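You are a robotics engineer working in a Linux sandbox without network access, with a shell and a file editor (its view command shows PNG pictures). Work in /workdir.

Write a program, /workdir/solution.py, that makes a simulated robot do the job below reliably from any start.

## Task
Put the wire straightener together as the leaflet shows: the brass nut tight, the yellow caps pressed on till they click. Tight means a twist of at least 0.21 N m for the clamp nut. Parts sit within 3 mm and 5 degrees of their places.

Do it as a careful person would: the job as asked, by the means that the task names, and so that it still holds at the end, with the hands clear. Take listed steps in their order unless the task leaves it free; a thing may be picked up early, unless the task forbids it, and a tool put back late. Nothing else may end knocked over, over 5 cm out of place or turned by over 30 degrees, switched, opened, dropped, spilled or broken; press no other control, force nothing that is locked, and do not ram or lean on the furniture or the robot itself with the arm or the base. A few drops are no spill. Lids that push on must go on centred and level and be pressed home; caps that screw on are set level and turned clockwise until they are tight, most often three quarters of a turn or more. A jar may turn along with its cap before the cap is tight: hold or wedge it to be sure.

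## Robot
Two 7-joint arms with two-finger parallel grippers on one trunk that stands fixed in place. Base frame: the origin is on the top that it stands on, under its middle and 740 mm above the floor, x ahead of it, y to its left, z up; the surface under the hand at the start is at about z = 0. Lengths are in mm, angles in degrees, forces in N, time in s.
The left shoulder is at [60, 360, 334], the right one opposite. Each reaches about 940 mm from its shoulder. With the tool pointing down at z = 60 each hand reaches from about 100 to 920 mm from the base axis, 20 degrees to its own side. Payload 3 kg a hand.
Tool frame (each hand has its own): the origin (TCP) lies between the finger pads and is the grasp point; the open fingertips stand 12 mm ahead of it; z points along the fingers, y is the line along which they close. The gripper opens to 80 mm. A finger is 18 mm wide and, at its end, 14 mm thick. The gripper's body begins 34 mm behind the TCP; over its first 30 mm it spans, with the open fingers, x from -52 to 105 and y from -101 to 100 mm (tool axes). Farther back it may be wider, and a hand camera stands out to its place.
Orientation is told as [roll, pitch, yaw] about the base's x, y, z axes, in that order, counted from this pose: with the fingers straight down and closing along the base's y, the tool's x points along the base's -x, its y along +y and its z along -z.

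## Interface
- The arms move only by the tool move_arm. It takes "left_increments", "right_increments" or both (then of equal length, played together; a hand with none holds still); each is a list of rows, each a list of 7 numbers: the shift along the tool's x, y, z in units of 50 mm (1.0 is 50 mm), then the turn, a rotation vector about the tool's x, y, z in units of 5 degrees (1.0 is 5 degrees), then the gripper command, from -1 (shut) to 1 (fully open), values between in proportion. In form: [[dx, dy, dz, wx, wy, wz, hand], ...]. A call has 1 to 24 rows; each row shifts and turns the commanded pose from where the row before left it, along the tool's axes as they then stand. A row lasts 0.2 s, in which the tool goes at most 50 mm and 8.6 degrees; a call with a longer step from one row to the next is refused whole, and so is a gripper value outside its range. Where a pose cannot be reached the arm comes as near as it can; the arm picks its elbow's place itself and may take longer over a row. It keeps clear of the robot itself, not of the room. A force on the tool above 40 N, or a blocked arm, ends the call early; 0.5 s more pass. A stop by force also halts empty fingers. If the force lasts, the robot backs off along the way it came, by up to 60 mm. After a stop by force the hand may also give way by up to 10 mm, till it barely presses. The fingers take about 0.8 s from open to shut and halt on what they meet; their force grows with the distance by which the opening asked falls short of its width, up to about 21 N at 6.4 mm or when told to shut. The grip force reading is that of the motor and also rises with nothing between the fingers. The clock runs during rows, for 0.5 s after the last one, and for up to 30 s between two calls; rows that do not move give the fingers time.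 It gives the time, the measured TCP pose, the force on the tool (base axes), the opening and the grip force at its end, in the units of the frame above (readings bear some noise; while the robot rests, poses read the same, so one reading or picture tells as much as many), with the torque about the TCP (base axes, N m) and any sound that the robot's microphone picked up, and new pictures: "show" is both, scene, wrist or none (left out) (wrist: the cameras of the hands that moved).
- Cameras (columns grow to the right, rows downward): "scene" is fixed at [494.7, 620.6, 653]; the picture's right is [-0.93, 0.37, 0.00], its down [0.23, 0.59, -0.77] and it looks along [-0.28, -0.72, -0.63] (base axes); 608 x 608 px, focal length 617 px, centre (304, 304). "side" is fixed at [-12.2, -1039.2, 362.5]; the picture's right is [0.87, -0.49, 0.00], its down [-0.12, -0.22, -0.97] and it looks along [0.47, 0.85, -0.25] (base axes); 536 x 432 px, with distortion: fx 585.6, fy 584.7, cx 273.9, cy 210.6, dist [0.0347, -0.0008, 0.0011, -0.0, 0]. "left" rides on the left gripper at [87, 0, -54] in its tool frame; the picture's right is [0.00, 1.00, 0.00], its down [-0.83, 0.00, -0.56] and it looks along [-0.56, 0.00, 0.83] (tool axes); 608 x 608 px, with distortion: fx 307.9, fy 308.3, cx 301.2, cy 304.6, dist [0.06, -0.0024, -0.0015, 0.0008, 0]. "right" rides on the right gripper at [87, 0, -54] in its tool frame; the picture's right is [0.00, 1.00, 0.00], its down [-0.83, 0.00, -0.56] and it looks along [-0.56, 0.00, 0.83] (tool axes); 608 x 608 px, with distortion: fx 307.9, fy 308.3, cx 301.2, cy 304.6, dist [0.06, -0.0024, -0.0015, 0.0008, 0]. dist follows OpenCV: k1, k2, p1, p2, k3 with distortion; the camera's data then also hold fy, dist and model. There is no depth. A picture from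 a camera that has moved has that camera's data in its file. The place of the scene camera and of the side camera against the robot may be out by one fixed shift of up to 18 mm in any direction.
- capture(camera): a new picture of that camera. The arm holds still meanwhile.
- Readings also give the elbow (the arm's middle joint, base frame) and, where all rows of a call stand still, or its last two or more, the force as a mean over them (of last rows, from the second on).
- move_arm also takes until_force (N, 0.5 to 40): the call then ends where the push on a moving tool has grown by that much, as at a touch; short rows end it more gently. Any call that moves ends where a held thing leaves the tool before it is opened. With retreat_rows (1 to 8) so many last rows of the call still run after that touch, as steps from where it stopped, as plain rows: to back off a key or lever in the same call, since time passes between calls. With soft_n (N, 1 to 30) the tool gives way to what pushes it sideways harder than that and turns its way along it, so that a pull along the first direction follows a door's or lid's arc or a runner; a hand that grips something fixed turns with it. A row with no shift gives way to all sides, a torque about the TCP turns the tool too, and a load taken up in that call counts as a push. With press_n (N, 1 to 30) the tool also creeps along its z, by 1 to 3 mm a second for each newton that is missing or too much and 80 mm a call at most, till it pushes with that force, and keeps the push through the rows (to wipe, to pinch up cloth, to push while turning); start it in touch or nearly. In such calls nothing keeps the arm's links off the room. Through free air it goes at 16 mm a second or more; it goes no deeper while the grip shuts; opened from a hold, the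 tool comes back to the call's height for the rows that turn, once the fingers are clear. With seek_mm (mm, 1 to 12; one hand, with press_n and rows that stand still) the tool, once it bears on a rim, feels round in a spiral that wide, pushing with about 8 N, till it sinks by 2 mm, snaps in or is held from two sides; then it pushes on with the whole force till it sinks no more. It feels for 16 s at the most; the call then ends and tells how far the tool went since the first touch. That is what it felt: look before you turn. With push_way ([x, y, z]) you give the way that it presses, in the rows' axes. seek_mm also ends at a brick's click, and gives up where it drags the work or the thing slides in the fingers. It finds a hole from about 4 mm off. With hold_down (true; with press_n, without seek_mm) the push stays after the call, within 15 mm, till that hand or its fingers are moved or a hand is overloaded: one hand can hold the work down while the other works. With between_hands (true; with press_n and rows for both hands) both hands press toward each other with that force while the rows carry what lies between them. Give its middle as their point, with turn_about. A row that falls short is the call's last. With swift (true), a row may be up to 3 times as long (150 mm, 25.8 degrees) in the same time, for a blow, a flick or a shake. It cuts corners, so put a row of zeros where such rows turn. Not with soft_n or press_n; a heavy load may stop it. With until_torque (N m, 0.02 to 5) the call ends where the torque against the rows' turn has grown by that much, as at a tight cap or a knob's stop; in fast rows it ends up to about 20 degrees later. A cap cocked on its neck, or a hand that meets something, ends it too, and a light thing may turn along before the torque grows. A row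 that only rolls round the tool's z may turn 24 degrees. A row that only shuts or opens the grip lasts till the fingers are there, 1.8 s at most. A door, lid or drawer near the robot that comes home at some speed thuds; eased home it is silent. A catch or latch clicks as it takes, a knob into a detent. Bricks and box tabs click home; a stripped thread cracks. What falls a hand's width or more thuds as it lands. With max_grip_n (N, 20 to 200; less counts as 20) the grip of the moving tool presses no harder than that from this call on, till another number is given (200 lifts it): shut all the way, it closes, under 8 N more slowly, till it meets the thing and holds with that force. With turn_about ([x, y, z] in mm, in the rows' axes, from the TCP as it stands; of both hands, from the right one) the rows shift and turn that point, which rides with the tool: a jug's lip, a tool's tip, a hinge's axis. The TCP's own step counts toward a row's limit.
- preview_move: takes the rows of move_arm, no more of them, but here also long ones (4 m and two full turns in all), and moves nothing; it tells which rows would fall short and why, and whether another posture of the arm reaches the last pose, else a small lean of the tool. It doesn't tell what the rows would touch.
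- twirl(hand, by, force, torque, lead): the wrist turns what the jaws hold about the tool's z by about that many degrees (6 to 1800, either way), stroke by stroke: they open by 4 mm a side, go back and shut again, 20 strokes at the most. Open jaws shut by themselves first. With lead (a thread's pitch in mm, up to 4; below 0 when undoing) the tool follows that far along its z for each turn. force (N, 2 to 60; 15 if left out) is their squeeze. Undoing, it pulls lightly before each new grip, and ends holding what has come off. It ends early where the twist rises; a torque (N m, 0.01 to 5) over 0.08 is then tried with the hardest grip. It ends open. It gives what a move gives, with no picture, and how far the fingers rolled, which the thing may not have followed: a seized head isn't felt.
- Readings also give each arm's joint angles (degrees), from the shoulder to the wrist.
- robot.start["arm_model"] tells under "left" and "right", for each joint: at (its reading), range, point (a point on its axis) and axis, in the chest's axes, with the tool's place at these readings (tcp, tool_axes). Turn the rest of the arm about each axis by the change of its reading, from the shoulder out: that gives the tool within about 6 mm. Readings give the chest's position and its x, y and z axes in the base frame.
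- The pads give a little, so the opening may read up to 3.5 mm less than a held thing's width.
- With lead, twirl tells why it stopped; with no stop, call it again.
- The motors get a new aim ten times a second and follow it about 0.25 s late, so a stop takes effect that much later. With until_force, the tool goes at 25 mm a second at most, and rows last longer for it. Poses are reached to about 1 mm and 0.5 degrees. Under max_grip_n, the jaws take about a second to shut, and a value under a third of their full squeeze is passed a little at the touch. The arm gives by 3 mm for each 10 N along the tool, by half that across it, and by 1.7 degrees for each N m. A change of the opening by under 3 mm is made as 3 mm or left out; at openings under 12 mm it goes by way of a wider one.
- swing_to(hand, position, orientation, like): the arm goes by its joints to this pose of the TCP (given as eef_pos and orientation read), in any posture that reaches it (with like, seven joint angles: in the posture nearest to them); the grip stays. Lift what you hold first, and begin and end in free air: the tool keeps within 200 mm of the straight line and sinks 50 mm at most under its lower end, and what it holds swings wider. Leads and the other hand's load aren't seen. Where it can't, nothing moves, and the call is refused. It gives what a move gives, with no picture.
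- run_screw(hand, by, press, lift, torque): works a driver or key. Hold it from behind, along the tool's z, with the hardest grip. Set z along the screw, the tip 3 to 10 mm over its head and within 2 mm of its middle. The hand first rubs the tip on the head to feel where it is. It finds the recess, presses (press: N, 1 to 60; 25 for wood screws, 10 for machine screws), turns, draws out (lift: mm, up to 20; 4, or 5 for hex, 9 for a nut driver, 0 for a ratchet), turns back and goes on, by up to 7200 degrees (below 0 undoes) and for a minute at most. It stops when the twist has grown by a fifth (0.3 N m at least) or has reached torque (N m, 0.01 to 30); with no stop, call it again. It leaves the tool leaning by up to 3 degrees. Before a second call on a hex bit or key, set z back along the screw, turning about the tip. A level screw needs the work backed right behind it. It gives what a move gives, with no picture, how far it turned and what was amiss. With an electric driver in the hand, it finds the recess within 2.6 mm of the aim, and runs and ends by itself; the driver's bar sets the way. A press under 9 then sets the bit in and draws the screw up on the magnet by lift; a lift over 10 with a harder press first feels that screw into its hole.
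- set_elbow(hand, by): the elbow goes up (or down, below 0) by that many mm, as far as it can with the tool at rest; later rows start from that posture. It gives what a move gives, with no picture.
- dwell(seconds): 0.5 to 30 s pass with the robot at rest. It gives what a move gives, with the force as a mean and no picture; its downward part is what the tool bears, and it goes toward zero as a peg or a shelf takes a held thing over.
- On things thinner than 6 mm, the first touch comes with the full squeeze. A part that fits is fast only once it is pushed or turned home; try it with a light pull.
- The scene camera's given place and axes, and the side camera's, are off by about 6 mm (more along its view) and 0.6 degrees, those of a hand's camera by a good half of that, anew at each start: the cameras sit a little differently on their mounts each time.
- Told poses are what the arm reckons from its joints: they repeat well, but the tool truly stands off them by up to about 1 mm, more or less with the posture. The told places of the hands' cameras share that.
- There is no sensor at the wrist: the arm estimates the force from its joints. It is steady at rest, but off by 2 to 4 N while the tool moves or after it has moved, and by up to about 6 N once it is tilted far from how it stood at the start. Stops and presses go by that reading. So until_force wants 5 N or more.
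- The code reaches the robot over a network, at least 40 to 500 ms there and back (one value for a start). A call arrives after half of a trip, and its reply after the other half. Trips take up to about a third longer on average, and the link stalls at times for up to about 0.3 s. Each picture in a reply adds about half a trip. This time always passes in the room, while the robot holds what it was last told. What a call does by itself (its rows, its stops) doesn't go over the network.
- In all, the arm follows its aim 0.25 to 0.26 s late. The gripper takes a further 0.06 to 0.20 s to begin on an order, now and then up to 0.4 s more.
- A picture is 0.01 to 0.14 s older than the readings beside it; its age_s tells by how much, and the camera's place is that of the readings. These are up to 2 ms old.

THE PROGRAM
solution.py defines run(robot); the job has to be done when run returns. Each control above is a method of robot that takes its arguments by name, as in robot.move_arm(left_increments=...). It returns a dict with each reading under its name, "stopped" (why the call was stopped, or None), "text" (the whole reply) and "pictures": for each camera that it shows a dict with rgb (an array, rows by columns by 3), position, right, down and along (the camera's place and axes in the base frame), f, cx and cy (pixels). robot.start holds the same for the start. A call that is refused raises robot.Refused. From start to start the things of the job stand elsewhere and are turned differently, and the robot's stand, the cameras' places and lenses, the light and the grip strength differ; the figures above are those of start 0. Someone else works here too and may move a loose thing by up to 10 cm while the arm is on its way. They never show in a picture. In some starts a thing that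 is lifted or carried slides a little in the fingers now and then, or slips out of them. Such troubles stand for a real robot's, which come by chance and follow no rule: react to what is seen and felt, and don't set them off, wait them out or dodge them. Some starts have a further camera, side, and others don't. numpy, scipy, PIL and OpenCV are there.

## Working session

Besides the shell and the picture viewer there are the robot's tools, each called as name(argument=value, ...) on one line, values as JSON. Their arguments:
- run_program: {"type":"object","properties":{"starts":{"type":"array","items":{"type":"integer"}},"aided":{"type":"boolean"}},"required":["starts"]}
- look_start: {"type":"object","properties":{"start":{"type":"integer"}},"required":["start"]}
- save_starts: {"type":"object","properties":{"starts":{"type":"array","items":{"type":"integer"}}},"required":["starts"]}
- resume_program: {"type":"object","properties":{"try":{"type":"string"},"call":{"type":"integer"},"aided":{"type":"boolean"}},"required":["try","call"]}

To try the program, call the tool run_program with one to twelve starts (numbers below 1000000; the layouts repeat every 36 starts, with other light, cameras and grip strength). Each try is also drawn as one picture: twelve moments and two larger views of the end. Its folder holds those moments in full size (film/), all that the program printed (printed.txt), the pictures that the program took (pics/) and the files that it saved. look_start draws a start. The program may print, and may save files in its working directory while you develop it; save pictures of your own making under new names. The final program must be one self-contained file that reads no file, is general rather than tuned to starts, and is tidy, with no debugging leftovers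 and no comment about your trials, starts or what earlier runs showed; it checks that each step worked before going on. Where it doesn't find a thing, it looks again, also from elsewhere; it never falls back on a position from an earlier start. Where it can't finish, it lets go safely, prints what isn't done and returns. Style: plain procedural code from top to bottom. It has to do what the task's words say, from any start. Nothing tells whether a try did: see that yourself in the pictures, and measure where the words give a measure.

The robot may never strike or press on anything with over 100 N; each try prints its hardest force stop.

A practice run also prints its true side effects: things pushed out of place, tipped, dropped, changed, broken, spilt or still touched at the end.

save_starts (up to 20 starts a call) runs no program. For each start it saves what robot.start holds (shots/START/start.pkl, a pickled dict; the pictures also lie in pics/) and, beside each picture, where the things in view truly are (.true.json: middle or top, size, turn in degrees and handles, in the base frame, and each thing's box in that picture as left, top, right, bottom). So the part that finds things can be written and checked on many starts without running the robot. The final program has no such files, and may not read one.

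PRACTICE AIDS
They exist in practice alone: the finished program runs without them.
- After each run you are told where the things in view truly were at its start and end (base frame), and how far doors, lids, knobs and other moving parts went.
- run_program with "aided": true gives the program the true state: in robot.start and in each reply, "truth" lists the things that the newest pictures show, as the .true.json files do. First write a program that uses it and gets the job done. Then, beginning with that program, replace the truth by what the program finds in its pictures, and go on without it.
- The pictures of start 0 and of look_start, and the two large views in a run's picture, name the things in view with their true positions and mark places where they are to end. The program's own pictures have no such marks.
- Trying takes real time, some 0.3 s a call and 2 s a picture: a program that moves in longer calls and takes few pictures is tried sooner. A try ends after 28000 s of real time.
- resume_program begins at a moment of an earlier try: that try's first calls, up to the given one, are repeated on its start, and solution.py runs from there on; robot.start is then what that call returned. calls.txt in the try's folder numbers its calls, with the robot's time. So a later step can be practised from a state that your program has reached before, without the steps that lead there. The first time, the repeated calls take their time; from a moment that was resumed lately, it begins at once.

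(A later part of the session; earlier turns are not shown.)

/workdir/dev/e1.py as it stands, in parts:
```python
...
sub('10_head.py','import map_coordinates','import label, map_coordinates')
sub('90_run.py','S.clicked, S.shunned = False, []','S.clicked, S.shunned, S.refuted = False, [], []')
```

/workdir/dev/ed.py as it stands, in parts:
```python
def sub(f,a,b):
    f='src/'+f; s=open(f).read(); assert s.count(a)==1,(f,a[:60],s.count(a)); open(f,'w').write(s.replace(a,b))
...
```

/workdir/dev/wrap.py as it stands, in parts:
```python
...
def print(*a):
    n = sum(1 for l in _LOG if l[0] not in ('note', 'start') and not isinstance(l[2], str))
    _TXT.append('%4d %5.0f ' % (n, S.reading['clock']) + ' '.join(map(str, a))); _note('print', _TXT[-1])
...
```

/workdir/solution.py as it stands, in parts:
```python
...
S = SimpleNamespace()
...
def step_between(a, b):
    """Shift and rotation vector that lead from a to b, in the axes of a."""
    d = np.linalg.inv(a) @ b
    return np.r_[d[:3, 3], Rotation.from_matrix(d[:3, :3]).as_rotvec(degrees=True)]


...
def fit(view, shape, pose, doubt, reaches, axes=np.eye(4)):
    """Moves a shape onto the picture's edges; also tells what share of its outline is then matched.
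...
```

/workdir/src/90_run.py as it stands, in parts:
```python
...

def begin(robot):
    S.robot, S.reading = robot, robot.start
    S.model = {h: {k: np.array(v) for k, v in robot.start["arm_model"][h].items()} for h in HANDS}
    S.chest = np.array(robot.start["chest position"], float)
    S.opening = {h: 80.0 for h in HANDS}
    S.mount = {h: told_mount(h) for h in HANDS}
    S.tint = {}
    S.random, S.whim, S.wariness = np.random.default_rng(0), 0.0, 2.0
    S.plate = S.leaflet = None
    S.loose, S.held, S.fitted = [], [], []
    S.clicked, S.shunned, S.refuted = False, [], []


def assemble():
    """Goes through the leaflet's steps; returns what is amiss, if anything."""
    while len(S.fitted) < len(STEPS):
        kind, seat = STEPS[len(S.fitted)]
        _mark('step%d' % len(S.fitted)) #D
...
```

```bash
cd /workdir && cat src/70_handle.py
```

```text
# ---------------------------------------------------------------- taking and putting down

def refute(part):
    """Gives up a belief about a part, so that the next search doesn't come to the same one."""
    S.refuted.append(part)
    forget(part)


def relocate(view, part):
    """Measures a loose part anew; tells whether it still lies about where and how it did."""
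    before = new_part(part.kind, part.pose, part.lie)
    take_stock(view)
    if not alike(before, part) or all(p is not part for p in S.loose):
        return False
    view.screens = obstacles(part)
    shape = shape_of(view, before, before.pose)
    starts = before.pose, turned_toward(part, part.pose, before.pose)
    part.pose, share = starts[1], 1.0
    if len(find_edges(view, shape, before.pose, 1)[0]) >= 15:
        doubt = [3, 3, 0.4, 0, 0, 3 * (len(turns_of(part)) <= 2)]
        part.pose, share = max((fit(view, shape, start, doubt, [12, 7, 4, 2]) for start in starts), key=lambda f: f[1])
        print('    relocate', part.kind, part.lie, round(share, 2), step_between(before.pose, part.pose).round(1)[[0, 1, 2, 5]]) #D
    if share < (0.35 if part.lie != UPRIGHT else 0.25 if part.kind == "roller" else 0.45):
        refute(part)
        return False
    return True


def load_of(part):
    """A held part as balls in the tool frame."""
    solid = solid_of(part)
    spans = [np.linspace(a + 6, b - 6, 2 + int((b - a) / 20)) for a, b in zip(solid.min(0), solid.max(0))]
    balls = grid(*spans, [7])
    return np.c_[apply(np.linalg.inv(part.grip), balls[:, :3]), balls[:, 3]]


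def holding(part):
    return abs(width(part.hand) - part.width) < 4


def reach_for(plan):
    """Brings the open fingers round the plan's part by eye; tells whether they got there."""
    hand, part, way = plan.hand, plan.part, plan.take
    for back in (28, 0):
        if not is_stray(part) and not relocate(look(hand), part):
            print('    not as thought', part.kind, part.lie) #D
            return False
        line = np.array([part.pose @ frame(yaw=way.turn) @ plan.grip.pose @ frame(z=-h) for h in (back, 0, 14, 28)])
        if hand_room(line, way.opening, obstacles(part)) < -1:
            print('    no room') #D
            return False
        stopped = move(hand, line[0], 15, until_force=12)
        if stopped or np.linalg.norm(step_between(tool_pose(hand), line[0])[:3]) > 3.5:
            print('    fell short', step_between(tool_pose(hand), line[0]).round(1)) #D
            S.shunned.append((hand, way.q))
            S.wariness += 0 if stopped else 3
            if stopped and part.lie != UPRIGHT:
                refute(part)
            return False
    return True


def take(plan):
    """Picks the plan's part up, but lets go of one that is stuck; tells whether it is in the hand."""
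    hand, part, way = plan.hand, plan.part, plan.take
    park(OTHER[hand])
    set_jaws(hand, way.opening)
    if not travel(hand, way.q):
        return False
    hover = tool_pose(hand)
    if reach_for(plan):
        set_jaws(hand, 0)
        print('    grip', width(hand), S.reading[hand + '_grip_force']) #D
        part.hand, part.grip, part.width = hand, frame(yaw=way.turn) @ plan.grip.pose, width(hand)
        forget(part)
        least, most = (plan.grip.width - 5, plan.grip.width + 2) if plan.seat else (6, plan.grip.width + 8)
        if least < part.width < (way.opening - 2 if is_stray(part) else most):
            S.held = [part]
        else:
            set_jaws(hand, way.opening)
    if S.held and is_stray(part) and move(hand, hover, 5, until_force=15) and holding(part):
        let_go(part)
    move(hand, hover)
    return bool(S.held) and holding(part)


def in_hand(view, part):
    """Measures how a held part sits in the fingers: sunk between them or, failing that, also shifted or tipped."""
    loose = [2, 0.7, 1, 0.1, 1.5, 1.0 * (part.kind == "slide")]
    sliding = loose if part.kind == "slide" else [0, 0.7, 1.5, 0, 0, 0]
    trials = [(sunk, 0, sliding, 0) for sunk in (0, 3, 6, 9)]
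    trials += [(sunk, tipped, loose, 0.2) for tipped in (0, 7, -7, 16, -16, 26, -26) for sunk in (0, 4)]
    best, pose = 0.35, view.tool @ np.linalg.inv(part.grip)
    for sunk, tipped, doubt, handicap in trials:
        start = view.tool @ frame(z=sunk, pitch=tipped) @ np.linalg.inv(part.grip)
        fitted, share = fit(view, shape_of(view, part, start), start, doubt, [8, 5, 3, 2], part.grip)
        if share - handicap > best + 0.05:
            best, pose = share - handicap, fitted
        if best > 0.7:
            break
    print('    in hand', round(best, 2), step_between(np.eye(4), np.linalg.inv(view.tool) @ pose @ part.grip).round(1), width(view.hand)) #D
    part.grip = np.linalg.inv(pose) @ view.tool


def let_go(part):
    """Opens the jaws a little and backs the hand out of reach of everything."""
    hand = part.hand
    set_jaws(hand, min(80, part.width + 7))
    S.held = []
    tool = tool_pose(hand)
    move(hand, tool @ frame(z=min(-30, (tool[2, 3] - CARRY_HEIGHT - 12) / -tool[2, 2])))


def put_down(part, way):
    """Sets a held part down on the table; tells whether it got there."""
    hand = part.hand
    if not travel(hand, way.q):
        return False
    if not is_stray(part):
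        in_hand(look(hand), part)
    goal = way.line[0]
    low = apply(goal @ np.linalg.inv(part.grip), solid_of(part))[:, 2].min()
    if not move(hand, raised(goal, 8 - low), 15, until_force=12):
        move(hand, raised(goal, -12 - low), 2.5, until_force=6)
    if not holding(part):
        return False
    print('    put', (tool_pose(hand)[2, 3] - goal[2, 3]).round(1), low.round(1)) #D
    let_go(part)
    return True


def set_aside(part):
    """Gets rid of a held part on a free place; tells whether that worked."""
    for _ in range(3):
        way = holding(part) and way_to_spot(part.hand, part, new_grip(part.grip, part.width, (0,)))
        if way and put_down(part, way):
            return True
    return False


# ---------------------------------------------------------------- fitting parts

# How far above its seat a part first meets the plate's fittings, and how far above it comes to rest.
ENTRY = {"slide": 25.0, "nut": 12.0, "roller": 25.0, "cap": 9.0, "guide": 12.0}
REST = {"slide": 0.0, "nut": 8.0, "roller": 0.0, "cap": 1.8, "guide": 0.0}
PITCH = 1.25


def plate_in(view):
    """The plate's pose as this picture shows it, with the parts that are on it."""
    into_plate = np.linalg.inv(S.plate)
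    shape = SHAPES["plate"] + [(apply(into_plate @ part.pose, corners), colour, least)
                               for part in S.fitted for corners, colour, least in shape_of(view, part, part.pose)]
    pose, share = fit(view, shape, S.plate, [1.5, 1.5, 1, 0.15, 0.15, 0.3], [6, 3, 2])
    print('    plate', round(share, 2), step_between(S.plate, pose).round(1)) #D
    return pose


def height_over(hand, goal):
    return tool_pose(hand)[2, 3] - goal[2, 3]


def lower_onto(part, seat):
    """Lines the held part up with its seat by eye and lowers it; tells whether it went on."""
    hand, kind = part.hand, part.kind
    for first in (True, False):
        view = look(hand)
        if first:
            in_hand(view, part)
        cover(view, view.hidden, apply(view.tool @ np.linalg.inv(part.grip), solid_of(part)), 4)
        goal = plate_in(view) @ seat @ part.grip
        if move(hand, raised(goal, ENTRY[kind] + 5), 12, until_force=15) or not holding(part):
            return False
    move(hand, raised(goal, REST[kind] + 2), 4, until_force=12)
    press(hand, 8, 6)
    print('    rest', step_between(goal, tool_pose(hand)).round(1)[:3], S.reading[hand + '_wrist_force']) #D
    if holding(part) and height_over(hand, goal) > REST[kind] + 2:
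        press(hand, 10, seek_mm=4)
        print('    seek', step_between(goal, tool_pose(hand)).round(1)[:3], S.reading[hand + '_wrist_force']) #D
    return holding(part) and height_over(hand, goal) < REST[kind] + 2


def height_seen(hand, kind, seat, guess):
    """How far above its seat a picture shows a part, if it clearly does, and the seat's pose in that picture."""
    view = look(hand)
    seat = plate_in(view) @ seat
    view.screens = obstacles()
    shape = shape_of(view, new_part(kind, seat), seat)
    pose, share = fit(view, shape, raised(seat, guess), [0.3, 0.3, 4, 0, 0, 0], [10, 6, 4, 2])
    print('    seen', kind, round(share, 2), step_between(seat, pose).round(1)[:3]) #D
    return (step_between(seat, pose)[2] if share > 0.4 else None), seat


def push_home(hand, kind, seat, force):
    """Presses on a part's top with the fingertips; tells how far above its seat it then stands."""
    top = frame(-17, 0, 12) if kind == "slide" else frame(z=HEIGHT[kind])
    touch = frame(*(seat @ top)[:3, 3], yaw_of(tool_pose(hand))) @ frame(z=12) @ DOWN
    move(hand, raised(touch, 25))
    set_jaws(hand, 16 if kind == "roller" else 0)
    move(hand, raised(touch, 5), 5, until_force=12)
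    press(hand, 8, 6)
    if height_over(hand, touch) > -4:
        press(hand, min(force, 30))
        if force > 30:
            play(hand, [[0, 0, 0.02, 0, 0, 0]] * 6)
    height = height_over(hand, touch)
    print('    pushed', kind, force, round(height, 1), S.reading[hand + '_wrist_force']) #D
    move(hand, raised(touch, 25))
    set_jaws(hand, 45)
    return height


def turn_wrist(hand, by, stride):
    """Rolls the tool clockwise about its own axis."""
    n = max(1, int(np.ceil(abs(by) / stride)))
    play(hand, [[0, 0, 0, 0, 0, by / n / ROW_UNITS[5]]] * n)


def straddle(hand, over):
    """Turns the wrist back and centres the open fingers round the nut, from above if they have strayed."""
    strayed = apart(tool_pose(hand), over) > 4
    if strayed:
        move(hand, raised(tool_pose(hand), 22))
    set_jaws(hand, 40)
    turn_wrist(hand, wrap(yaw_of(tool_pose(hand)) - yaw_of(over) + 120) - 120, 12)
    if strayed:
        move(hand, raised(over, 22))
    move(hand, over, 5)


def pull_up(hand, over, height):
    """Turns the nut on past its seat with the hardest grip.

    The fingers slip at about 0.01 N m for each newton of grip, and at nearly twice that in a quick twist, which a
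    weak grip needs. No torque stop is set, for the wrist swings back after one and would ease the nut again.
    """
    strokes = [(120, 8)] * int(3 * (height + 0.5) / PITCH + 2) + [(48, 24)] * 3
    for by, stride in strokes:
        set_jaws(hand, 0)
        turn_wrist(hand, by, stride if S.reading[hand + "_grip_force"] < 33 else 8)
        print('    stroke', by, S.reading[hand + '_grip_force'], S.reading[hand + '_torque'][2], width(hand)) #D
        straddle(hand, over)


def tighten(part, seat):
    """Runs the nut down its thread and pulls it up, till it is seen to stand on the slide after that."""
    hand, yaw = part.hand, yaw_of(tool_pose(part.hand))
    height, over = REST["nut"], None
    for _ in range(8):
        low, stopped = height < 1.6, None
        if low:
            pull_up(hand, over, max(height, 0))
            height = 0
        else:
            by = min(1800, 360 * (height - 0.5) / PITCH)
            stopped = note_reply(S.robot.twirl(hand=hand, by=by, force=15, torque=0.35, lead=PITCH))
            S.opening[hand] = width(hand)
            height -= PITCH * abs(S.reading["fingers rolled"]) / 360
            print('    twirl', S.reading['fingers rolled'], S.reading['strokes']) #D
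        seen, place = height_seen(hand, "nut", seat, height)
        height = height if seen is None else seen
        if low and height < 1:
            return
        over = frame(*raised(place, height + 31)[:3, 3], yaw) @ DOWN
        straddle(hand, over)
        if stopped and "torque asked" in stopped and height > 1.6:
            note_reply(S.robot.twirl(hand=hand, by=-360, force=15, lead=-PITCH))


def bring_to_seat(part, seat, way):
    """Sets a held part on its seat; tells whether it got there."""
    hand, S.clicked = part.hand, False
    if not travel(hand, way.q):
        return False
    hover = tool_pose(hand)
    turned = turned_toward(part, seat, np.linalg.inv(S.plate) @ hover @ np.linalg.inv(part.grip))
    for _ in range(3):
        if lower_onto(part, turned):
            return True
        move(hand, hover, 10)
        if not holding(part):
            break
    return False


def sits_right(hand, kind, seat):
    """Tells whether a part is home, a cap only after its click; one that isn't seen to be is pressed on first."""
    forces, allowed = ((30, 40, 40, 15), 2.0) if kind == "cap" else ((15,), 1.2)
    for force in forces:
        height, place = height_seen(hand, kind, seat, 0)
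        if height is not None and abs(height) < allowed and (S.clicked or kind != "cap"):
            break
        height = push_home(hand, kind, place, force)
        if height < -4:
            break
    return abs(height) < 2.3 and (S.clicked or kind != "cap")


def make_fast(part, seat):
    """Screws or presses a part home as its kind needs and lets go of it; tells whether it then sits right."""
    if part.kind == "nut":
        tighten(part, seat)
    if part.kind == "cap":
        press(part.hand, 30)
        print('    pressed', S.reading[part.hand + '_wrist_force']) #D
    let_go(part)
    return sits_right(part.hand, part.kind, seat)


def landed(hand, kind, seat):
    """Whether a part that left the fingers over its seat is seen and felt to have dropped onto it."""
    height, place = height_seen(hand, kind, seat, REST[kind])
    seen = kind != "nut" and height is not None and abs(height - REST[kind]) < 3
    return seen and abs(push_home(hand, kind, place, 15) - REST[kind]) < 2 and sits_right(hand, kind, seat)
```

```bash
cd /workdir && grep -n "S.whim\|S.wariness\|S.shunned\|S.refuted\|S.tint\|S.clicked" solution.py; grep -n -A32 "^def plate_in" src/*.py
```

```text
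389:    S.clicked |= any(line.startswith("heard") and ("snap" in line or "click" in line)
447:    return any(h == hand and (np.abs(np.atleast_2d(q) - failed).max(1) < 10).any() for h, failed in S.shunned)
500:        S.shunned.append((hand, failed))
614:    tint = S.tint.setdefault(hand, TABLE_COLOUR / table)
924:                if part and all(apart(part.pose, other.pose) > 20 for other in found + S.refuted):
1181:    return min(gap_to_blocks(balls, blocks), gap_to_leaflet(balls) - 6, gap_to_trunk(balls) - S.wariness)
1210:                cost = 3 * (gaps[0] - gap) + 60 / min(room, 12) + abs(wrist) / 20 + S.random.random() * S.whim
1326:    S.refuted.append(part)
1372:            S.shunned.append((hand, way.q))
1373:            S.wariness += 0 if stopped else 3
1579:    hand, S.clicked = part.hand, False
1598:        if height is not None and abs(height) < allowed and (S.clicked or kind != "cap"):
1603:    return abs(height) < 2.3 and (S.clicked or kind != "cap")
1663:    S.refuted = []
1703:    S.whim = 0.0
1710:    S.shunned, S.wariness = [], 2.0
1712:        S.whim = min(15.0 * attempt, 60.0)
1719:            if S.wariness <= -2:
1721:            S.shunned, S.wariness = [], -2.0
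1738:    S.tint = {}
1739:    S.random, S.whim, S.wariness = np.random.default_rng(0), 0.0, 2.0
1742:    S.clicked, S.shunned, S.refuted = False, [], []
src/70_handle.py:151:def plate_in(view):
src/70_handle.py-152-    """The plate's pose as this picture shows it, with the parts that are on it."""
src/70_handle.py-153-    into_plate = np.linalg.inv(S.plate)
src/70_handle.py-154-    shape = SHAPES["plate"] + [(apply(into_plate @ part.pose, corners), colour, least)
src/70_handle.py-155-                               for part in S.fitted for corners, colour, least in shape_of(view, part, part.pose)]
src/70_handle.py-156-    pose, share = fit(view, shape, S.plate, [1.5, 1.5, 1, 0.15, 0.15, 0.3], [6, 3, 2])
src/70_handle.py-157-    print('    plate', round(share, 2), step_between(S.plate, pose).round(1)) #D
src/70_handle.py-158-    return pose
src/70_handle.py-159-
src/70_handle.py-160-
src/70_handle.py-161-def height_over(hand, goal):
src/70_handle.py-162-    return tool_pose(hand)[2, 3] - goal[2, 3]
src/70_handle.py-163-
src/70_handle.py-164-
src/70_handle.py-165-def lower_onto(part, seat):
src/70_handle.py-166-    """Lines the held part up with its seat by eye and lowers it; tells whether it went on."""
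src/70_handle.py-167-    hand, kind = part.hand, part.kind
src/70_handle.py-168-    for first in (True, False):
src/70_handle.py-169-        view = look(hand)
src/70_handle.py-170-        if first:
src/70_handle.py-171-            in_hand(view, part)
src/70_handle.py-172-        cover(view, view.hidden, apply(view.tool @ np.linalg.inv(part.grip), solid_of(part)), 4)
src/70_handle.py-173-        goal = plate_in(view) @ seat @ part.grip
src/70_handle.py-174-        if move(hand, raised(goal, ENTRY[kind] + 5), 12, until_force=15) or not holding(part):
src/70_handle.py-175-            return False
src/70_handle.py-176-    move(hand, raised(goal, REST[kind] + 2), 4, until_force=12)
src/70_handle.py-177-    press(hand, 8, 6)
src/70_handle.py-178-    print('    rest', step_between(goal, tool_pose(hand)).round(1)[:3], S.reading[hand + '_wrist_force']) #D
src/70_handle.py-179-    if holding(part) and height_over(hand, goal) > REST[kind] + 2:
src/70_handle.py-180-        press(hand, 10, seek_mm=4)
src/70_handle.py-181-        print('    seek', step_between(goal, tool_pose(hand)).round(1)[:3], S.reading[hand + '_wrist_force']) #D
src/70_handle.py-182-    return holding(part) and height_over(hand, goal) < REST[kind] + 2
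src/70_handle.py-183-
```

```bash
cd /workdir && cat > /tmp/e.py <<'EOF'
import sys; sys.path.insert(0,'dev')
from ed import *
sub('70_handle.py', '''    pose, share = fit(view, shape, S.plate, [1.5, 1.5, 1, 0.15, 0.15, 0.3], [6, 3, 2])
    print('    plate', round(share, 2), step_between(S.plate, pose).round(1)) #D
    return pose
''', '''    return fit(view, shape, S.plate, [1.5, 1.5, 1, 0.15, 0.15, 0.3], [6, 3, 2])[0]
''')
sub('90_run.py', '''def begin(robot):
    S.robot, S.reading = robot, robot.start
''', '''def begin(robot):
    """Sets up what is known of the robot, of the things on the table and of the attempts that failed."""
    S.robot, S.reading = robot, robot.start
''')
sub('90_run.py', '''    S.random, S.whim, S.wariness = np.random.default_rng(0), 0.0, 2.0
    S.plate = S.leaflet = None
    S.loose, S.held, S.fitted = [], [], []
    S.clicked, S.shunned, S.refuted = False, [], []
''', '''    S.plate = S.leaflet = None
    S.loose, S.held, S.fitted = [], [], []
    S.clicked = False
    S.random = np.random.default_rng(0)
    S.whim = 0.0        # weight of chance in the choice of a grip, so that a new attempt differs from the last
    S.wariness = 2.0    # room to be kept from the trunk
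    S.shunned = []      # postures that a hand failed to reach
    S.refuted = []      # parts that a close look didn't bear out
''')
EOF
python3 /tmp/e.py && python3 dev/build.py && rm -rf dev/src_056 && cp -r src dev/src_056 && cp solution.py dev/solution_056.py && python3 -m pyflakes solution.py; python3 -m py_compile solution.py && tail -60 solution.py; grep -n "print(" solution.py
```

```text
    for attempt in range(14):
        S.whim = min(15.0 * attempt, 60.0)
        if not any(part.kind == kind for part in S.loose):
            search(kind)
        if not any(part.kind == kind for part in S.loose):
            return False
        plan = make_plan(kind, seat)
        if plan is None:
            if S.wariness <= -2:
                return False
            S.shunned, S.wariness = [], -2.0
            continue
        if carry_out(plan, seat):
            S.fitted.append(new_part(kind, S.plate @ seat))
            return True
        S.loose = [part for part in S.loose if not is_stray(part)]
        if not all_found():
            find_again(plan.hand)
    return False


def begin(robot):
    """Sets up what is known of the robot, of the things on the table and of the attempts that failed."""
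    S.robot, S.reading = robot, robot.start
    S.model = {h: {k: np.array(v) for k, v in robot.start["arm_model"][h].items()} for h in HANDS}
    S.chest = np.array(robot.start["chest position"], float)
    S.opening = {h: 80.0 for h in HANDS}
    S.mount = {h: told_mount(h) for h in HANDS}
    S.tint = {}
    S.plate = S.leaflet = None
    S.loose, S.held, S.fitted = [], [], []
    S.clicked = False
    S.random = np.random.default_rng(0)
    S.whim = 0.0        # weight of chance in the choice of a grip, so that a new attempt differs from the last
    S.wariness = 2.0    # room to be kept from the trunk
    S.shunned = []      # postures that a hand failed to reach
    S.refuted = []      # parts that a close look didn't bear out


def assemble():
    """Goes through the leaflet's steps; returns what is amiss, if anything."""
    while len(S.fitted) < len(STEPS):
        kind, seat = STEPS[len(S.fitted)]
        if not install(kind, frame(*seat)):
            return f"the {kind} could not be fitted"
    return None


def run(robot):
    begin(robot)
    try:
        trouble = survey() or assemble()
    except robot.Refused as refusal:
        trouble = f"a call was refused ({refusal})"
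        for part in S.held:
            empty_hand(part)
    for hand in HANDS:
        park(hand)
    left_over = ", ".join(kind for kind, _ in STEPS[len(S.fitted):])
    print(f"Not done: {trouble}. Still to fit: {left_over}." if trouble else "The wire straightener is assembled.")
1769:    print(f"Not done: {trouble}. Still to fit: {left_over}." if trouble else "The wire straightener is assembled.")
python3.13: No module named pyflakes
```

```bash
cd /workdir && sed -n 160,620p solution.py
```

```text
    turn = wrap(yaw_of(turned_toward(a, a.pose, b.pose)) - yaw_of(b.pose))
    return a.kind == b.kind and a.lie == b.lie and abs(turn) < 45


# ---------------------------------------------------------------- kinematics

def forward(hand, q):
    """Tool poses, joint points and joint axes for rows of joint angles."""
    model = S.model[hand]
    angle = np.radians(np.atleast_2d(q) - model["at"])
    turn = np.tile(np.eye(3), (len(angle), 1, 1))
    shift = np.tile(S.chest, (len(angle), 1))
    points, axes = [], []
    for j, (point, axis) in enumerate(zip(model["point"], model["axis"])):
        points.append(turn @ point + shift)
        axes.append(turn @ axis)
        k = np.cross(np.eye(3), axis / np.linalg.norm(axis))
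        a = angle[:, j, None, None]
        turn = turn @ (np.eye(3) + np.sin(a) * k + (1 - np.cos(a)) * (k @ k))
        shift = points[-1] - turn @ point
    tool = np.tile(np.eye(4), (len(angle), 1, 1))
    tool[:, :3, :3] = turn @ model["tool_axes"].T
    tool[:, :3, 3] = turn @ model["tcp"] + shift
    return tool, np.stack(points, 1), np.stack(axes, 1)


def inverse(hand, q, goal, rounds=25, spare=4.0):
    """Moves each row of joint angles to the goal by least motion; tells which rows got there."""
    low, high = S.model[hand]["range"].T + [[spare], [-spare]]
    q = np.clip(np.atleast_2d(q), low, high)
    for _ in range(rounds + 1):
        tool, points, axes = forward(hand, q)
        turn = goal[..., :3, :3] @ tool[:, :3, :3].transpose(0, 2, 1)
        error = np.c_[(goal[..., :3, 3] - tool[:, :3, 3]) / 300, Rotation.from_matrix(turn).as_rotvec()]
        there = np.abs(error).max(1) < 1e-3
        if there.all():
            break
        columns = np.concatenate([np.cross(axes, tool[:, None, :3, 3] - points) / 300, axes], 2)
        for _ in range(2):
            square = columns.transpose(0, 2, 1) @ columns + 2e-4 * np.eye(6)
            step = np.degrees(columns @ np.linalg.solve(square, error[..., None]))[..., 0]
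            stuck = ((q <= low) & (step < 0)) | ((q >= high) & (step > 0))
            columns = columns * ~stuck[..., None]
        q = np.clip(q + step / np.maximum(1, np.abs(step).max(1, keepdims=True) / 20), low, high)
    return q, there


def awkwardness(hand, q):
    """Grows near the joints' ends and with a swung elbow or a flipped wrist."""
    low, high = S.model[hand]["range"].T
    cramped = np.maximum(0, 22 - np.minimum(q - low, high - q))
    swung = np.abs(np.sin(np.radians(q[:, 1])) * np.sin(np.radians(q[:, 2])))
    return (cramped ** 2).sum(1) / 10 + 40 * swung + 0.05 * np.abs(q[:, 2]) + 0.15 * np.abs(q[:, 4])


def postures(hand, goal):
    """Distinct joint angles that put the tool at the goal, the easiest first."""
    x, y = goal[:2, 3] - S.model[hand]["point"][0][:2]
    bearing = -SIDE[hand] * np.degrees(np.arctan2(y, x))
    seeds = [[0, 10, 0, 130, 0, 55], [0, 50, 0, 70, 0, 60]]
    for s in (1, -1):
        seeds += [[0, 20, 10 * s, 157, 145 * s, -8], [-20 * s, 20, 35 * s, 158, 145 * s, -15],
                  [0, 20, 12 * s, 160, 100 * s, -5], [-35 * s, 35, 45 * s, 130, -25 * s, 50],
                  [-55 * s, 55, 65 * s, 150, -60 * s, 45]]
    q = np.c_[seeds, np.zeros(len(seeds))]
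    q[:, 6] = wrap(bearing + SIDE[hand] * yaw_of(goal) - q[:, 4] + 45) - 45
    q[:, 0] += bearing
    q, there = inverse(hand, q, goal)
    q = q[there]
    kept = []
    for row in q[np.argsort(awkwardness(hand, q))]:
        if all(np.abs(row - k).max() > 12 for k in kept):
            kept.append(row)
    return kept


# ---------------------------------------------------------------- clearance

def hand_balls(opening):
    """The hand as balls (x, y, z, radius) in the tool frame."""
    half = opening / 2
    balls = [grid([-14, 0, 14], np.linspace(-95, 95, 18), [-44], [8]),
             grid([0], np.linspace(-80, 80, 7), [-64, -95], [24]),
             grid([-44], [-9, 9], [-58, -76], [10]), grid([-52], [-16, 16], [-50, -83], [3]),
             grid([0], [0], [-125, -165, -205, -250], [47]),
             [[0, -66, -138, 30], [65, 0, -79, 9], [48, 0, -87, 9]]]
    for s in (1, -1):
        balls += [grid([-6, 0, 6], [s * (half + 3), s * (half + 11)], [9, 2, -6], [3]),
                  grid([-4, 4], [s * (half + 14)], [-17], [7]), grid([-4, 4], [s * (half + 19)], [-29], [7]),
                  [[92, 11 * s, -60, 8], [100, 11 * s, -72, 8], [83, 11 * s, -66, 8]]]
    return np.vstack(balls)


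def link_balls(points, axes):
    """Balls round the shoulder and upper arm, and round the elbow, forearm and wrist."""
    def ball(centre, radius):
        return np.c_[centre, np.full(len(centre), radius)]

    shoulder, elbow, wrist = points[:, 1], points[:, 3], points[:, 4]
    upper = [ball(shoulder + k * axes[:, 1], 62) for k in (-70, 0, 70)]
    upper += [ball(shoulder + t * (points[:, 2] - shoulder), 66) for t in (0.25, 0.5, 0.75)]
    back = axes[:, 4] * np.sign(((elbow - wrist) * axes[:, 4]).sum(1, keepdims=True))
    lower = [ball(elbow + k * axes[:, 3], 62) for k in (-52, 52)]
    lower += [ball(wrist + k * back, 60) for k in (310, 250, 200)]
    lower += [ball(wrist + k * back + aside * axes[:, 5], radius)
              for k, aside, radius in ((140, 55, 48), (75, 78, 44), (0, 78, 52), (0, 8, 52))]
    return np.stack(upper, 1), np.stack(lower, 1)


def block(pose, x, y, half_x, half_y, radius, top):
    """An upright solid on the table: a rectangle widened by a radius."""
    return np.r_[apply(pose, np.array([x, y, 0.0]))[:2], yaw_of(pose), half_x, half_y, radius, pose[2, 3] + top]


def part_blocks(part):
    pose = part.pose
    if part.kind == "slide" and part.lie == UPRIGHT:
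        return [block(pose, 0, 0, 29, 56, 0, 12)] + [block(pose, -17, y, 0, 0, 5, 37) for y in (-32, 32)]
    half_x, half_y, top = solid_of(part).max(0)
    if len(turns_of(part)) > 2:
        return [block(pose, 0, 0, 0, 0, half_x, top)]
    return [block(pose, 0, 0, half_x, half_y, 0, top)]


def obstacles(but=None):
    """Everything low that stands on the table."""
    blocks = [block(np.eye(4), 0, 0, 0, 0, 50, 60), block(np.eye(4), -25, 0, 90, 22, 3, 110)]
    if S.plate is not None:
        blocks += [block(S.plate, 0, 0, 62.5, 150, 0, PLATE_TOP)]
        blocks += [block(S.plate, x, y, 0, 0, r, top) for x, y in PLATE_STUDS for r, top in ((5, 53), (10, 28))]
        blocks += [block(S.plate, x, y, 0, 0, 4, 40) for x, y in PINS]
        blocks += [block(S.plate, x, y, 19.5, 13.5, 0, 28) for x, y in SOCKETS]
        blocks += [block(S.plate, x, y, 0, 0, 8, 22) for x, y in BOLTS]
    for part in S.loose + S.fitted:
        if part is not but:
            blocks += part_blocks(part)
    return np.array(blocks)


def beside(points, solid):
    """How far points lie outside a block's ground plan."""
    x, y, yaw, half_x, half_y, radius, _ = solid
    local = np.abs((points[..., :2] - [x, y]) @ frame(yaw=yaw)[:2, :2]) - [half_x, half_y]
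    return np.linalg.norm(np.maximum(local, 0), axis=-1) - radius


def gap_to_blocks(balls, blocks):
    gap = np.inf
    balls = balls[balls[:, 2] - balls[:, 3] < blocks[:, 6].max() + 30]
    for solid in blocks:
        near = balls[np.linalg.norm(balls[:, :2] - solid[:2], axis=1) - balls[:, 3] < solid[3:6].sum() + 30]
        if len(near):
            outside = np.hypot(np.maximum(beside(near, solid), 0), np.maximum(near[:, 2] - solid[6], 0))
            gap = min(gap, (outside - near[:, 3]).min())
    return gap


def gap_to_leaflet(balls):
    """Until the leaflet is found, all that is lower than its top counts as taken."""
    if S.leaflet is None:
        return (balls[:, 2] - balls[:, 3] - LEAFLET_HEIGHT)[balls[:, 0] + balls[:, 3] > 380].min(initial=np.inf)
    x, y, z = apply(np.linalg.inv(S.leaflet), balls[:, :3]).T
    before = (z * LEAFLET_RUN - x * LEAFLET_HEIGHT) / np.hypot(LEAFLET_RUN, LEAFLET_HEIGHT)
    profile = np.max([before, z - LEAFLET_HEIGHT, x - LEAFLET_DEPTH], 0)
    outside = np.hypot(np.maximum(profile, 0), np.maximum(np.abs(y) - LEAFLET_HALF_WIDTH, 0))
    return (outside - balls[:, 3]).min()


def gap_to_trunk(balls):
    """To the zones that the robot keeps free round the feet of its arms and its mast."""
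    feet = [block(np.eye(4), *S.model[h]["point"][0][:2], 0, 0, radius, top)
            for h in HANDS for radius, top in ((103, 190), (90, 330))]
    mast = np.hypot(balls[:, 0] + 0.11 * np.maximum(balls[:, 2] - 60, 0), balls[:, 1]) - 28 - balls[:, 3]
    return min(gap_to_blocks(balls, np.array(feet)), mast.min())


def place_balls(tools, balls):
    """The balls as they stand at each of the tool's poses."""
    centres = balls[:, :3] @ tools[:, :3, :3].transpose(0, 2, 1) + tools[:, None, :3, 3]
    return np.dstack([centres, np.tile(balls[:, 3], (len(tools), 1))])


def gap_between(a, b):
    """The least distance between two sets of balls, posture by posture."""
    return (np.linalg.norm(a[:, :, None, :3] - b[:, None, :, :3], axis=3) - a[:, :, None, 3] - b[:, None, :, 3]).min()


def arm_gaps(hand, q, balls, blocks, other):
    """How far an arm at rows of joint angles keeps from the things, the robot's own zones and the table."""
    tools, points, axes = forward(hand, q)
    upper, lower = link_balls(points, axes)
    bulk = place_balls(tools, balls[balls[:, 3] > 7.5])
    low = np.hstack([lower, place_balls(tools, balls)]).reshape(-1, 4)
    mine, theirs = np.hstack([upper, lower, bulk]).reshape(-1, 4), whole_arm(OTHER[hand], other)
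    between = (cdist(mine[:, :3], theirs[:, :3]) - mine[:, 3:] - theirs[:, 3]).min()
    things = min(gap_to_blocks(low, blocks), gap_to_leaflet(low) - 5)
    robot = min(gap_to_trunk(low), between - 20, gap_between(bulk, upper) - 17, gap_between(lower[:, 5:], upper) - 10)
    return np.array([things, robot, (low[:, 2] - low[:, 3]).min()])


def whole_arm(hand, q):
    tools, points, axes = forward(hand, q)
    balls = hand_balls(80)
    return np.hstack([*link_balls(points, axes), place_balls(tools, balls[balls[:, 3] > 8])])[0]


# ---------------------------------------------------------------- moving

PARKED = np.array([10.0, -45, 0, 115, 0, 110, -20])
ROW_UNITS = np.array([50, 50, 50, 5, 5, 5])
FREE_AIR = np.array([8.0, 0.0, 68.0])


def joints(hand):
    return np.array(S.reading[hand + "_joint angles"], float)


def tool_pose(hand):
    roll, pitch, yaw = S.reading[hand + "_orientation"]
    return frame(*S.reading[hand + "_eef_pos"], yaw, pitch, roll) @ DOWN


def width(hand):
    return S.reading[hand + "_gripper_width"]


def note_reply(reply):
    """Keeps a reply's readings and any click; returns why the call was stopped, if it was."""
    S.reading = reply
    S.clicked |= any(line.startswith("heard") and ("snap" in line or "click" in line)
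                     for line in reply["text"].splitlines())
    return reply["stopped"]


def rows_for(hand, goal, stride):
    step = step_between(tool_pose(hand), goal)
    n = int(max(1, np.ceil(np.linalg.norm(step[:3]) / stride), np.ceil(np.linalg.norm(step[3:]) / 6)))
    turns = [Rotation.from_rotvec(step[3:] * i / n, degrees=True) for i in range(n)]
    return [np.r_[t.inv().apply(step[:3]), step[3:]] / n / ROW_UNITS for t in turns]


def increments(hand, rows):
    """Rows of shifts and turns as the robot takes them, with the present grip."""
    return {hand + "_increments": [[float(v) for v in row] + [float(S.opening[hand] / 40 - 1)] for row in rows]}


def play(hand, rows, **options):
    """Runs rows of shifts and turns; returns why they stopped early, if so."""
    for i in range(0, len(rows), 24):
        if note_reply(S.robot.move_arm(**increments(hand, rows[i:i + 24]), **options)):
            break
    return S.reading["stopped"]


def move(hand, goal, stride=20.0, **options):
    """Goes straight to a pose. A plain move that ends short, as one does after a push, is taken up again."""
    stopped = play(hand, rows_for(hand, goal, stride), **options)
    if not stopped and not options and np.linalg.norm(step_between(tool_pose(hand), goal)[:3]) > 2:
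        stopped = play(hand, rows_for(hand, goal, stride))
    return stopped


def set_jaws(hand, opening):
    if opening != S.opening[hand]:
        S.opening[hand] = opening
        play(hand, np.zeros((2, 6)))


def press(hand, force, rows=8, **options):
    return play(hand, np.zeros((rows, 6)), press_n=force, **options)


def subdivided(path, stride):
    """The postures after the first along a path, no farther apart than the stride."""
    legs = [np.linspace(a, b, int(np.abs(b - a).max() / stride) + 2)[1:] for a, b in zip(path, path[1:])]
    return np.vstack(legs)


def stopover(hand, q, spread):
    """A posture near q, higher and shifted at random."""
    shift = frame(*S.random.normal(0, 110 * spread, 2), 25 + 200 * spread * S.random.random())
    goal = shift @ forward(hand, q)[0][0]
    return inverse(hand, q + S.random.normal(0, 14 * spread, 7), goal, rounds=4, spare=10)[0][0]


def shunned(hand, q):
    """Whether one of these postures is near one that the arm could not get to."""
    return any(h == hand and (np.abs(np.atleast_2d(q) - failed).max(1) < 10).any() for h, failed in S.shunned)


def find_route(hand, start, end, balls, tries=250):
    """Clear waypoints between two postures: direct if possible, else by stopovers."""
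    blocks, other = obstacles(), joints(OTHER[hand])
    wanted = np.minimum(FREE_AIR, arm_gaps(hand, np.array([start, end]), balls, blocks, other) - 0.5)
    for attempt in range(tries):
        shares = [[], [0.5], [0.0, 1.0]][attempt] if attempt < 3 else np.sort(S.random.random(attempt % 2 + 1))
        stops = [stopover(hand, start + share * (end - start), min(1, attempt / 40)) for share in shares]
        corners = [start, *stops, end]
        route = subdivided(corners, 30)
        if not shunned(hand, route[:-1]) and all((arm_gaps(hand, path, balls, blocks, other) >= wanted).all()
                                                 for path in (route, subdivided(corners, 1.5))):
            return route
    return None


def swing(hand, q):
    """Goes to a posture nearby: by the joints or, where that is refused, by the tool's poses on the same way."""
    tools = forward(hand, np.linspace(joints(hand), q, 25)[1:])[0]
    angles = Rotation.from_matrix((tools[-1] @ DOWN)[:3, :3]).as_euler("xyz", degrees=True)
    try:
        note_reply(S.robot.swing_to(hand=hand, position=tools[-1, :3, 3].tolist(), orientation=angles.tolist(),
                                    like=q.tolist()))
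    except S.robot.Refused:
        rows = [step_between(a, b) / ROW_UNITS for a, b in zip([tool_pose(hand), *tools], tools)]
        if "every row is in reach" not in S.robot.preview_move(**increments(hand, rows))["text"]:
            return False
        play(hand, rows)
    return not S.reading["stopped"] and np.abs(step_between(tool_pose(hand), tools[-1])).max() < 4


def go_along(hand, route, balls):
    """Goes along a route, by a new way where the arm has drifted into another posture; returns where it got stuck."""
    for waypoint in route:
        drifted = np.abs(joints(hand) - waypoint).max() > 45
        legs = find_route(hand, joints(hand), waypoint, balls) if drifted else [waypoint]
        if legs is None or not all(swing(hand, leg) for leg in legs):
            return waypoint
    return None


def travel(hand, q):
    """Takes the arm, with what it holds, to a posture by a clear route."""
    balls = np.vstack([hand_balls(width(hand))] + [load_of(part) for part in S.held if part.hand == hand])
    for _ in range(3):
        if np.abs(joints(hand) - q).max() < 1:
            return True
        route = find_route(hand, joints(hand), q, balls)
        failed = q if route is None else go_along(hand, route, balls)
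        if failed is None or not all(map(holding, S.held)):
            return failed is None
        S.shunned.append((hand, failed))
        if shunned(hand, q):
            break
    return False


def park(hand):
    return np.abs(joints(hand) - PARKED).max() < 8 or travel(hand, PARKED)


def go_to(hand, goal):
    """Takes the empty hand to a pose in free air by an easy posture, with the other arm out of the way."""
    balls, blocks = hand_balls(width(hand)), obstacles()
    for q in postures(hand, goal)[:3]:
        if awkwardness(hand, q[None])[0] < 45 and (arm_gaps(hand, q, balls, blocks, PARKED) >= FREE_AIR).all():
            park(OTHER[hand])
            if travel(hand, q):
                return True
    return False

# ---------------------------------------------------------------- pictures

TABLE_COLOUR = np.array([130.0, 120.0, 100.0])
GREEN, RED, BLUE, YELLOW, BRASS = (-1, 1, 0), (1, -1, 0), (-1, 0, 1), (1, 0, -1), (0, 1, -1)
BRIGHT, DARK = (1, 0, 0), (-0.34, -0.33, -0.33)


def told_mount(hand):
    picture = S.reading["pictures"][hand]
    camera = np.eye(4)
    camera[:3, :3] = Rotation.from_matrix(np.array([picture[k] for k in ("right", "down", "along")]).T).as_matrix()
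    camera[:3, 3] = picture["position"]
    return np.linalg.inv(tool_pose(hand)) @ camera


def camera_of(view):
    return view.tool @ S.mount[view.hand]


def depth(view, points):
    camera = camera_of(view)
    return (points - camera[:3, 3]) @ camera[:3, 2]


def project(view, points):
    camera = camera_of(view)
    seen = (points - camera[:3, 3]) @ camera[:3, :3]
    x, y = (seen[..., i] / np.maximum(seen[..., 2], 1) for i in (0, 1))
    k1, k2, p1, p2, k3 = view.dist
    r = np.minimum(x * x + y * y, 6)
    bent = np.stack([x * k + 2 * p1 * x * y + p2 * (r + 2 * x * x), y * k + p1 * (r + 2 * y * y) + 2 * p2 * x * y], -1)
    return bent * view.focal + view.centre


def on_level(view, pixels, z):
    """Where the rays through the pixels meet the given height."""
    flat = cv2.undistortPoints((np.reshape(pixels, (-1, 1, 2)) - view.centre) / view.focal, np.eye(3), view.dist)
    camera = camera_of(view)
    rays = np.c_[flat[:, 0], np.ones(len(flat))] @ camera[:3, :3].T
    return camera[:3, 3] + rays * (z - camera[2, 3]) / np.minimum(rays[:, 2:], -1e-3)


def cover(view, mask, points, margin=0):
    """Sets the pixels that the convex body of these points takes up."""
    ahead = depth(view, points) > 15
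    if ahead.any():
        hull = cv2.convexHull(project(view, points[ahead]).round().astype(np.int32))
        cv2.fillConvexPoly(mask, hull, 1)
        if margin:
            cv2.polylines(mask, [hull], True, 1, 2 * margin)
    return mask


def read_at(image, pixels, outside):
    """The image's values at the nearest pixels."""
    column, row = np.moveaxis(np.rint(pixels).astype(int), -1, 0)
    inside = (column >= 3) & (row >= 3) & (column < image.shape[1] - 3) & (row < image.shape[0] - 3)
    return np.where(inside, image[row * inside, column * inside], outside)


def robot_mask(view):
    """The pixels that the fingers, the arms and the mast take up."""
    mask = np.zeros(view.rgb.shape[:2], np.uint8)
    half = width(view.hand) / 2
    bodies = [grid([-30, 24], np.linspace(-100, 100, 9), [-36])]
    for s in (1, -1):
        bodies += [grid([-9, 9], [s * half, s * (half + 14)], [-9, 12]),
                   np.vstack([grid([-9, 9], [s * (half + 4), s * (half + 15)], [-6]),
                              grid([-11, 11], [s * (half + 6), s * (half + 28)], [-36])])]
    for corners in bodies:
        cover(view, mask, apply(view.tool, corners), 4)
    cover(view, mask, np.vstack([ring(0, 0, 0, 50), ring(0, 0, 60, 50)]), 2)
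    cover(view, mask, grid([-120, 72], [-27, 27], [60, 112]), 2)
    for hand in HANDS:
        x, y = S.model[hand]["point"][0][:2]
        cover(view, mask, np.vstack([ring(x, y, 0, 74), ring(x - 100, y, 0, 96), ring(x, y, 200, 62)]))
        for *centre, radius in whole_arm(hand, joints(hand)):
            if radius > 40 and depth(view, centre) > 1.7 * radius:
                cover(view, mask, centre + radius * np.vstack([np.roll(ring(0, 0, 0, 1, 8), i, 1) for i in range(3)]))
    return mask


def look(hand):
    """A picture from the hand's camera, with colours scaled so that the table always looks alike."""
    picture = S.robot.capture(camera=hand)["pictures"][hand]
    view = SimpleNamespace(hand=hand, tool=tool_pose(hand), rgb=np.array(picture["rgb"], np.float32),
                           focal=np.array([picture["f"], picture.get("fy", picture["f"])]),
                           centre=np.array([picture["cx"], picture["cy"]]) - 0.5,
                           dist=np.array(picture.get("dist", np.zeros(5)), float))
    view.hidden, view.screens = robot_mask(view), []
    spots = project(view, grid(np.arange(100, 480, 10), np.arange(-420, 420, 10), [0]))
    column, row = np.rint(spots[read_at(view.hidden, spots, 1) == 0]).astype(int).T
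    table = np.median(view.rgb[row, column] if len(row) > 100 else view.rgb[view.hidden == 0], 0)
    tint = S.tint.setdefault(hand, TABLE_COLOUR / table)
    view.rgb = cv2.GaussianBlur(view.rgb * np.float32(tint * TABLE_COLOUR[1] / (tint * table)[1]), (0, 0), 0.7)
    return view


# ---------------------------------------------------------------- fitting shapes to edges
```

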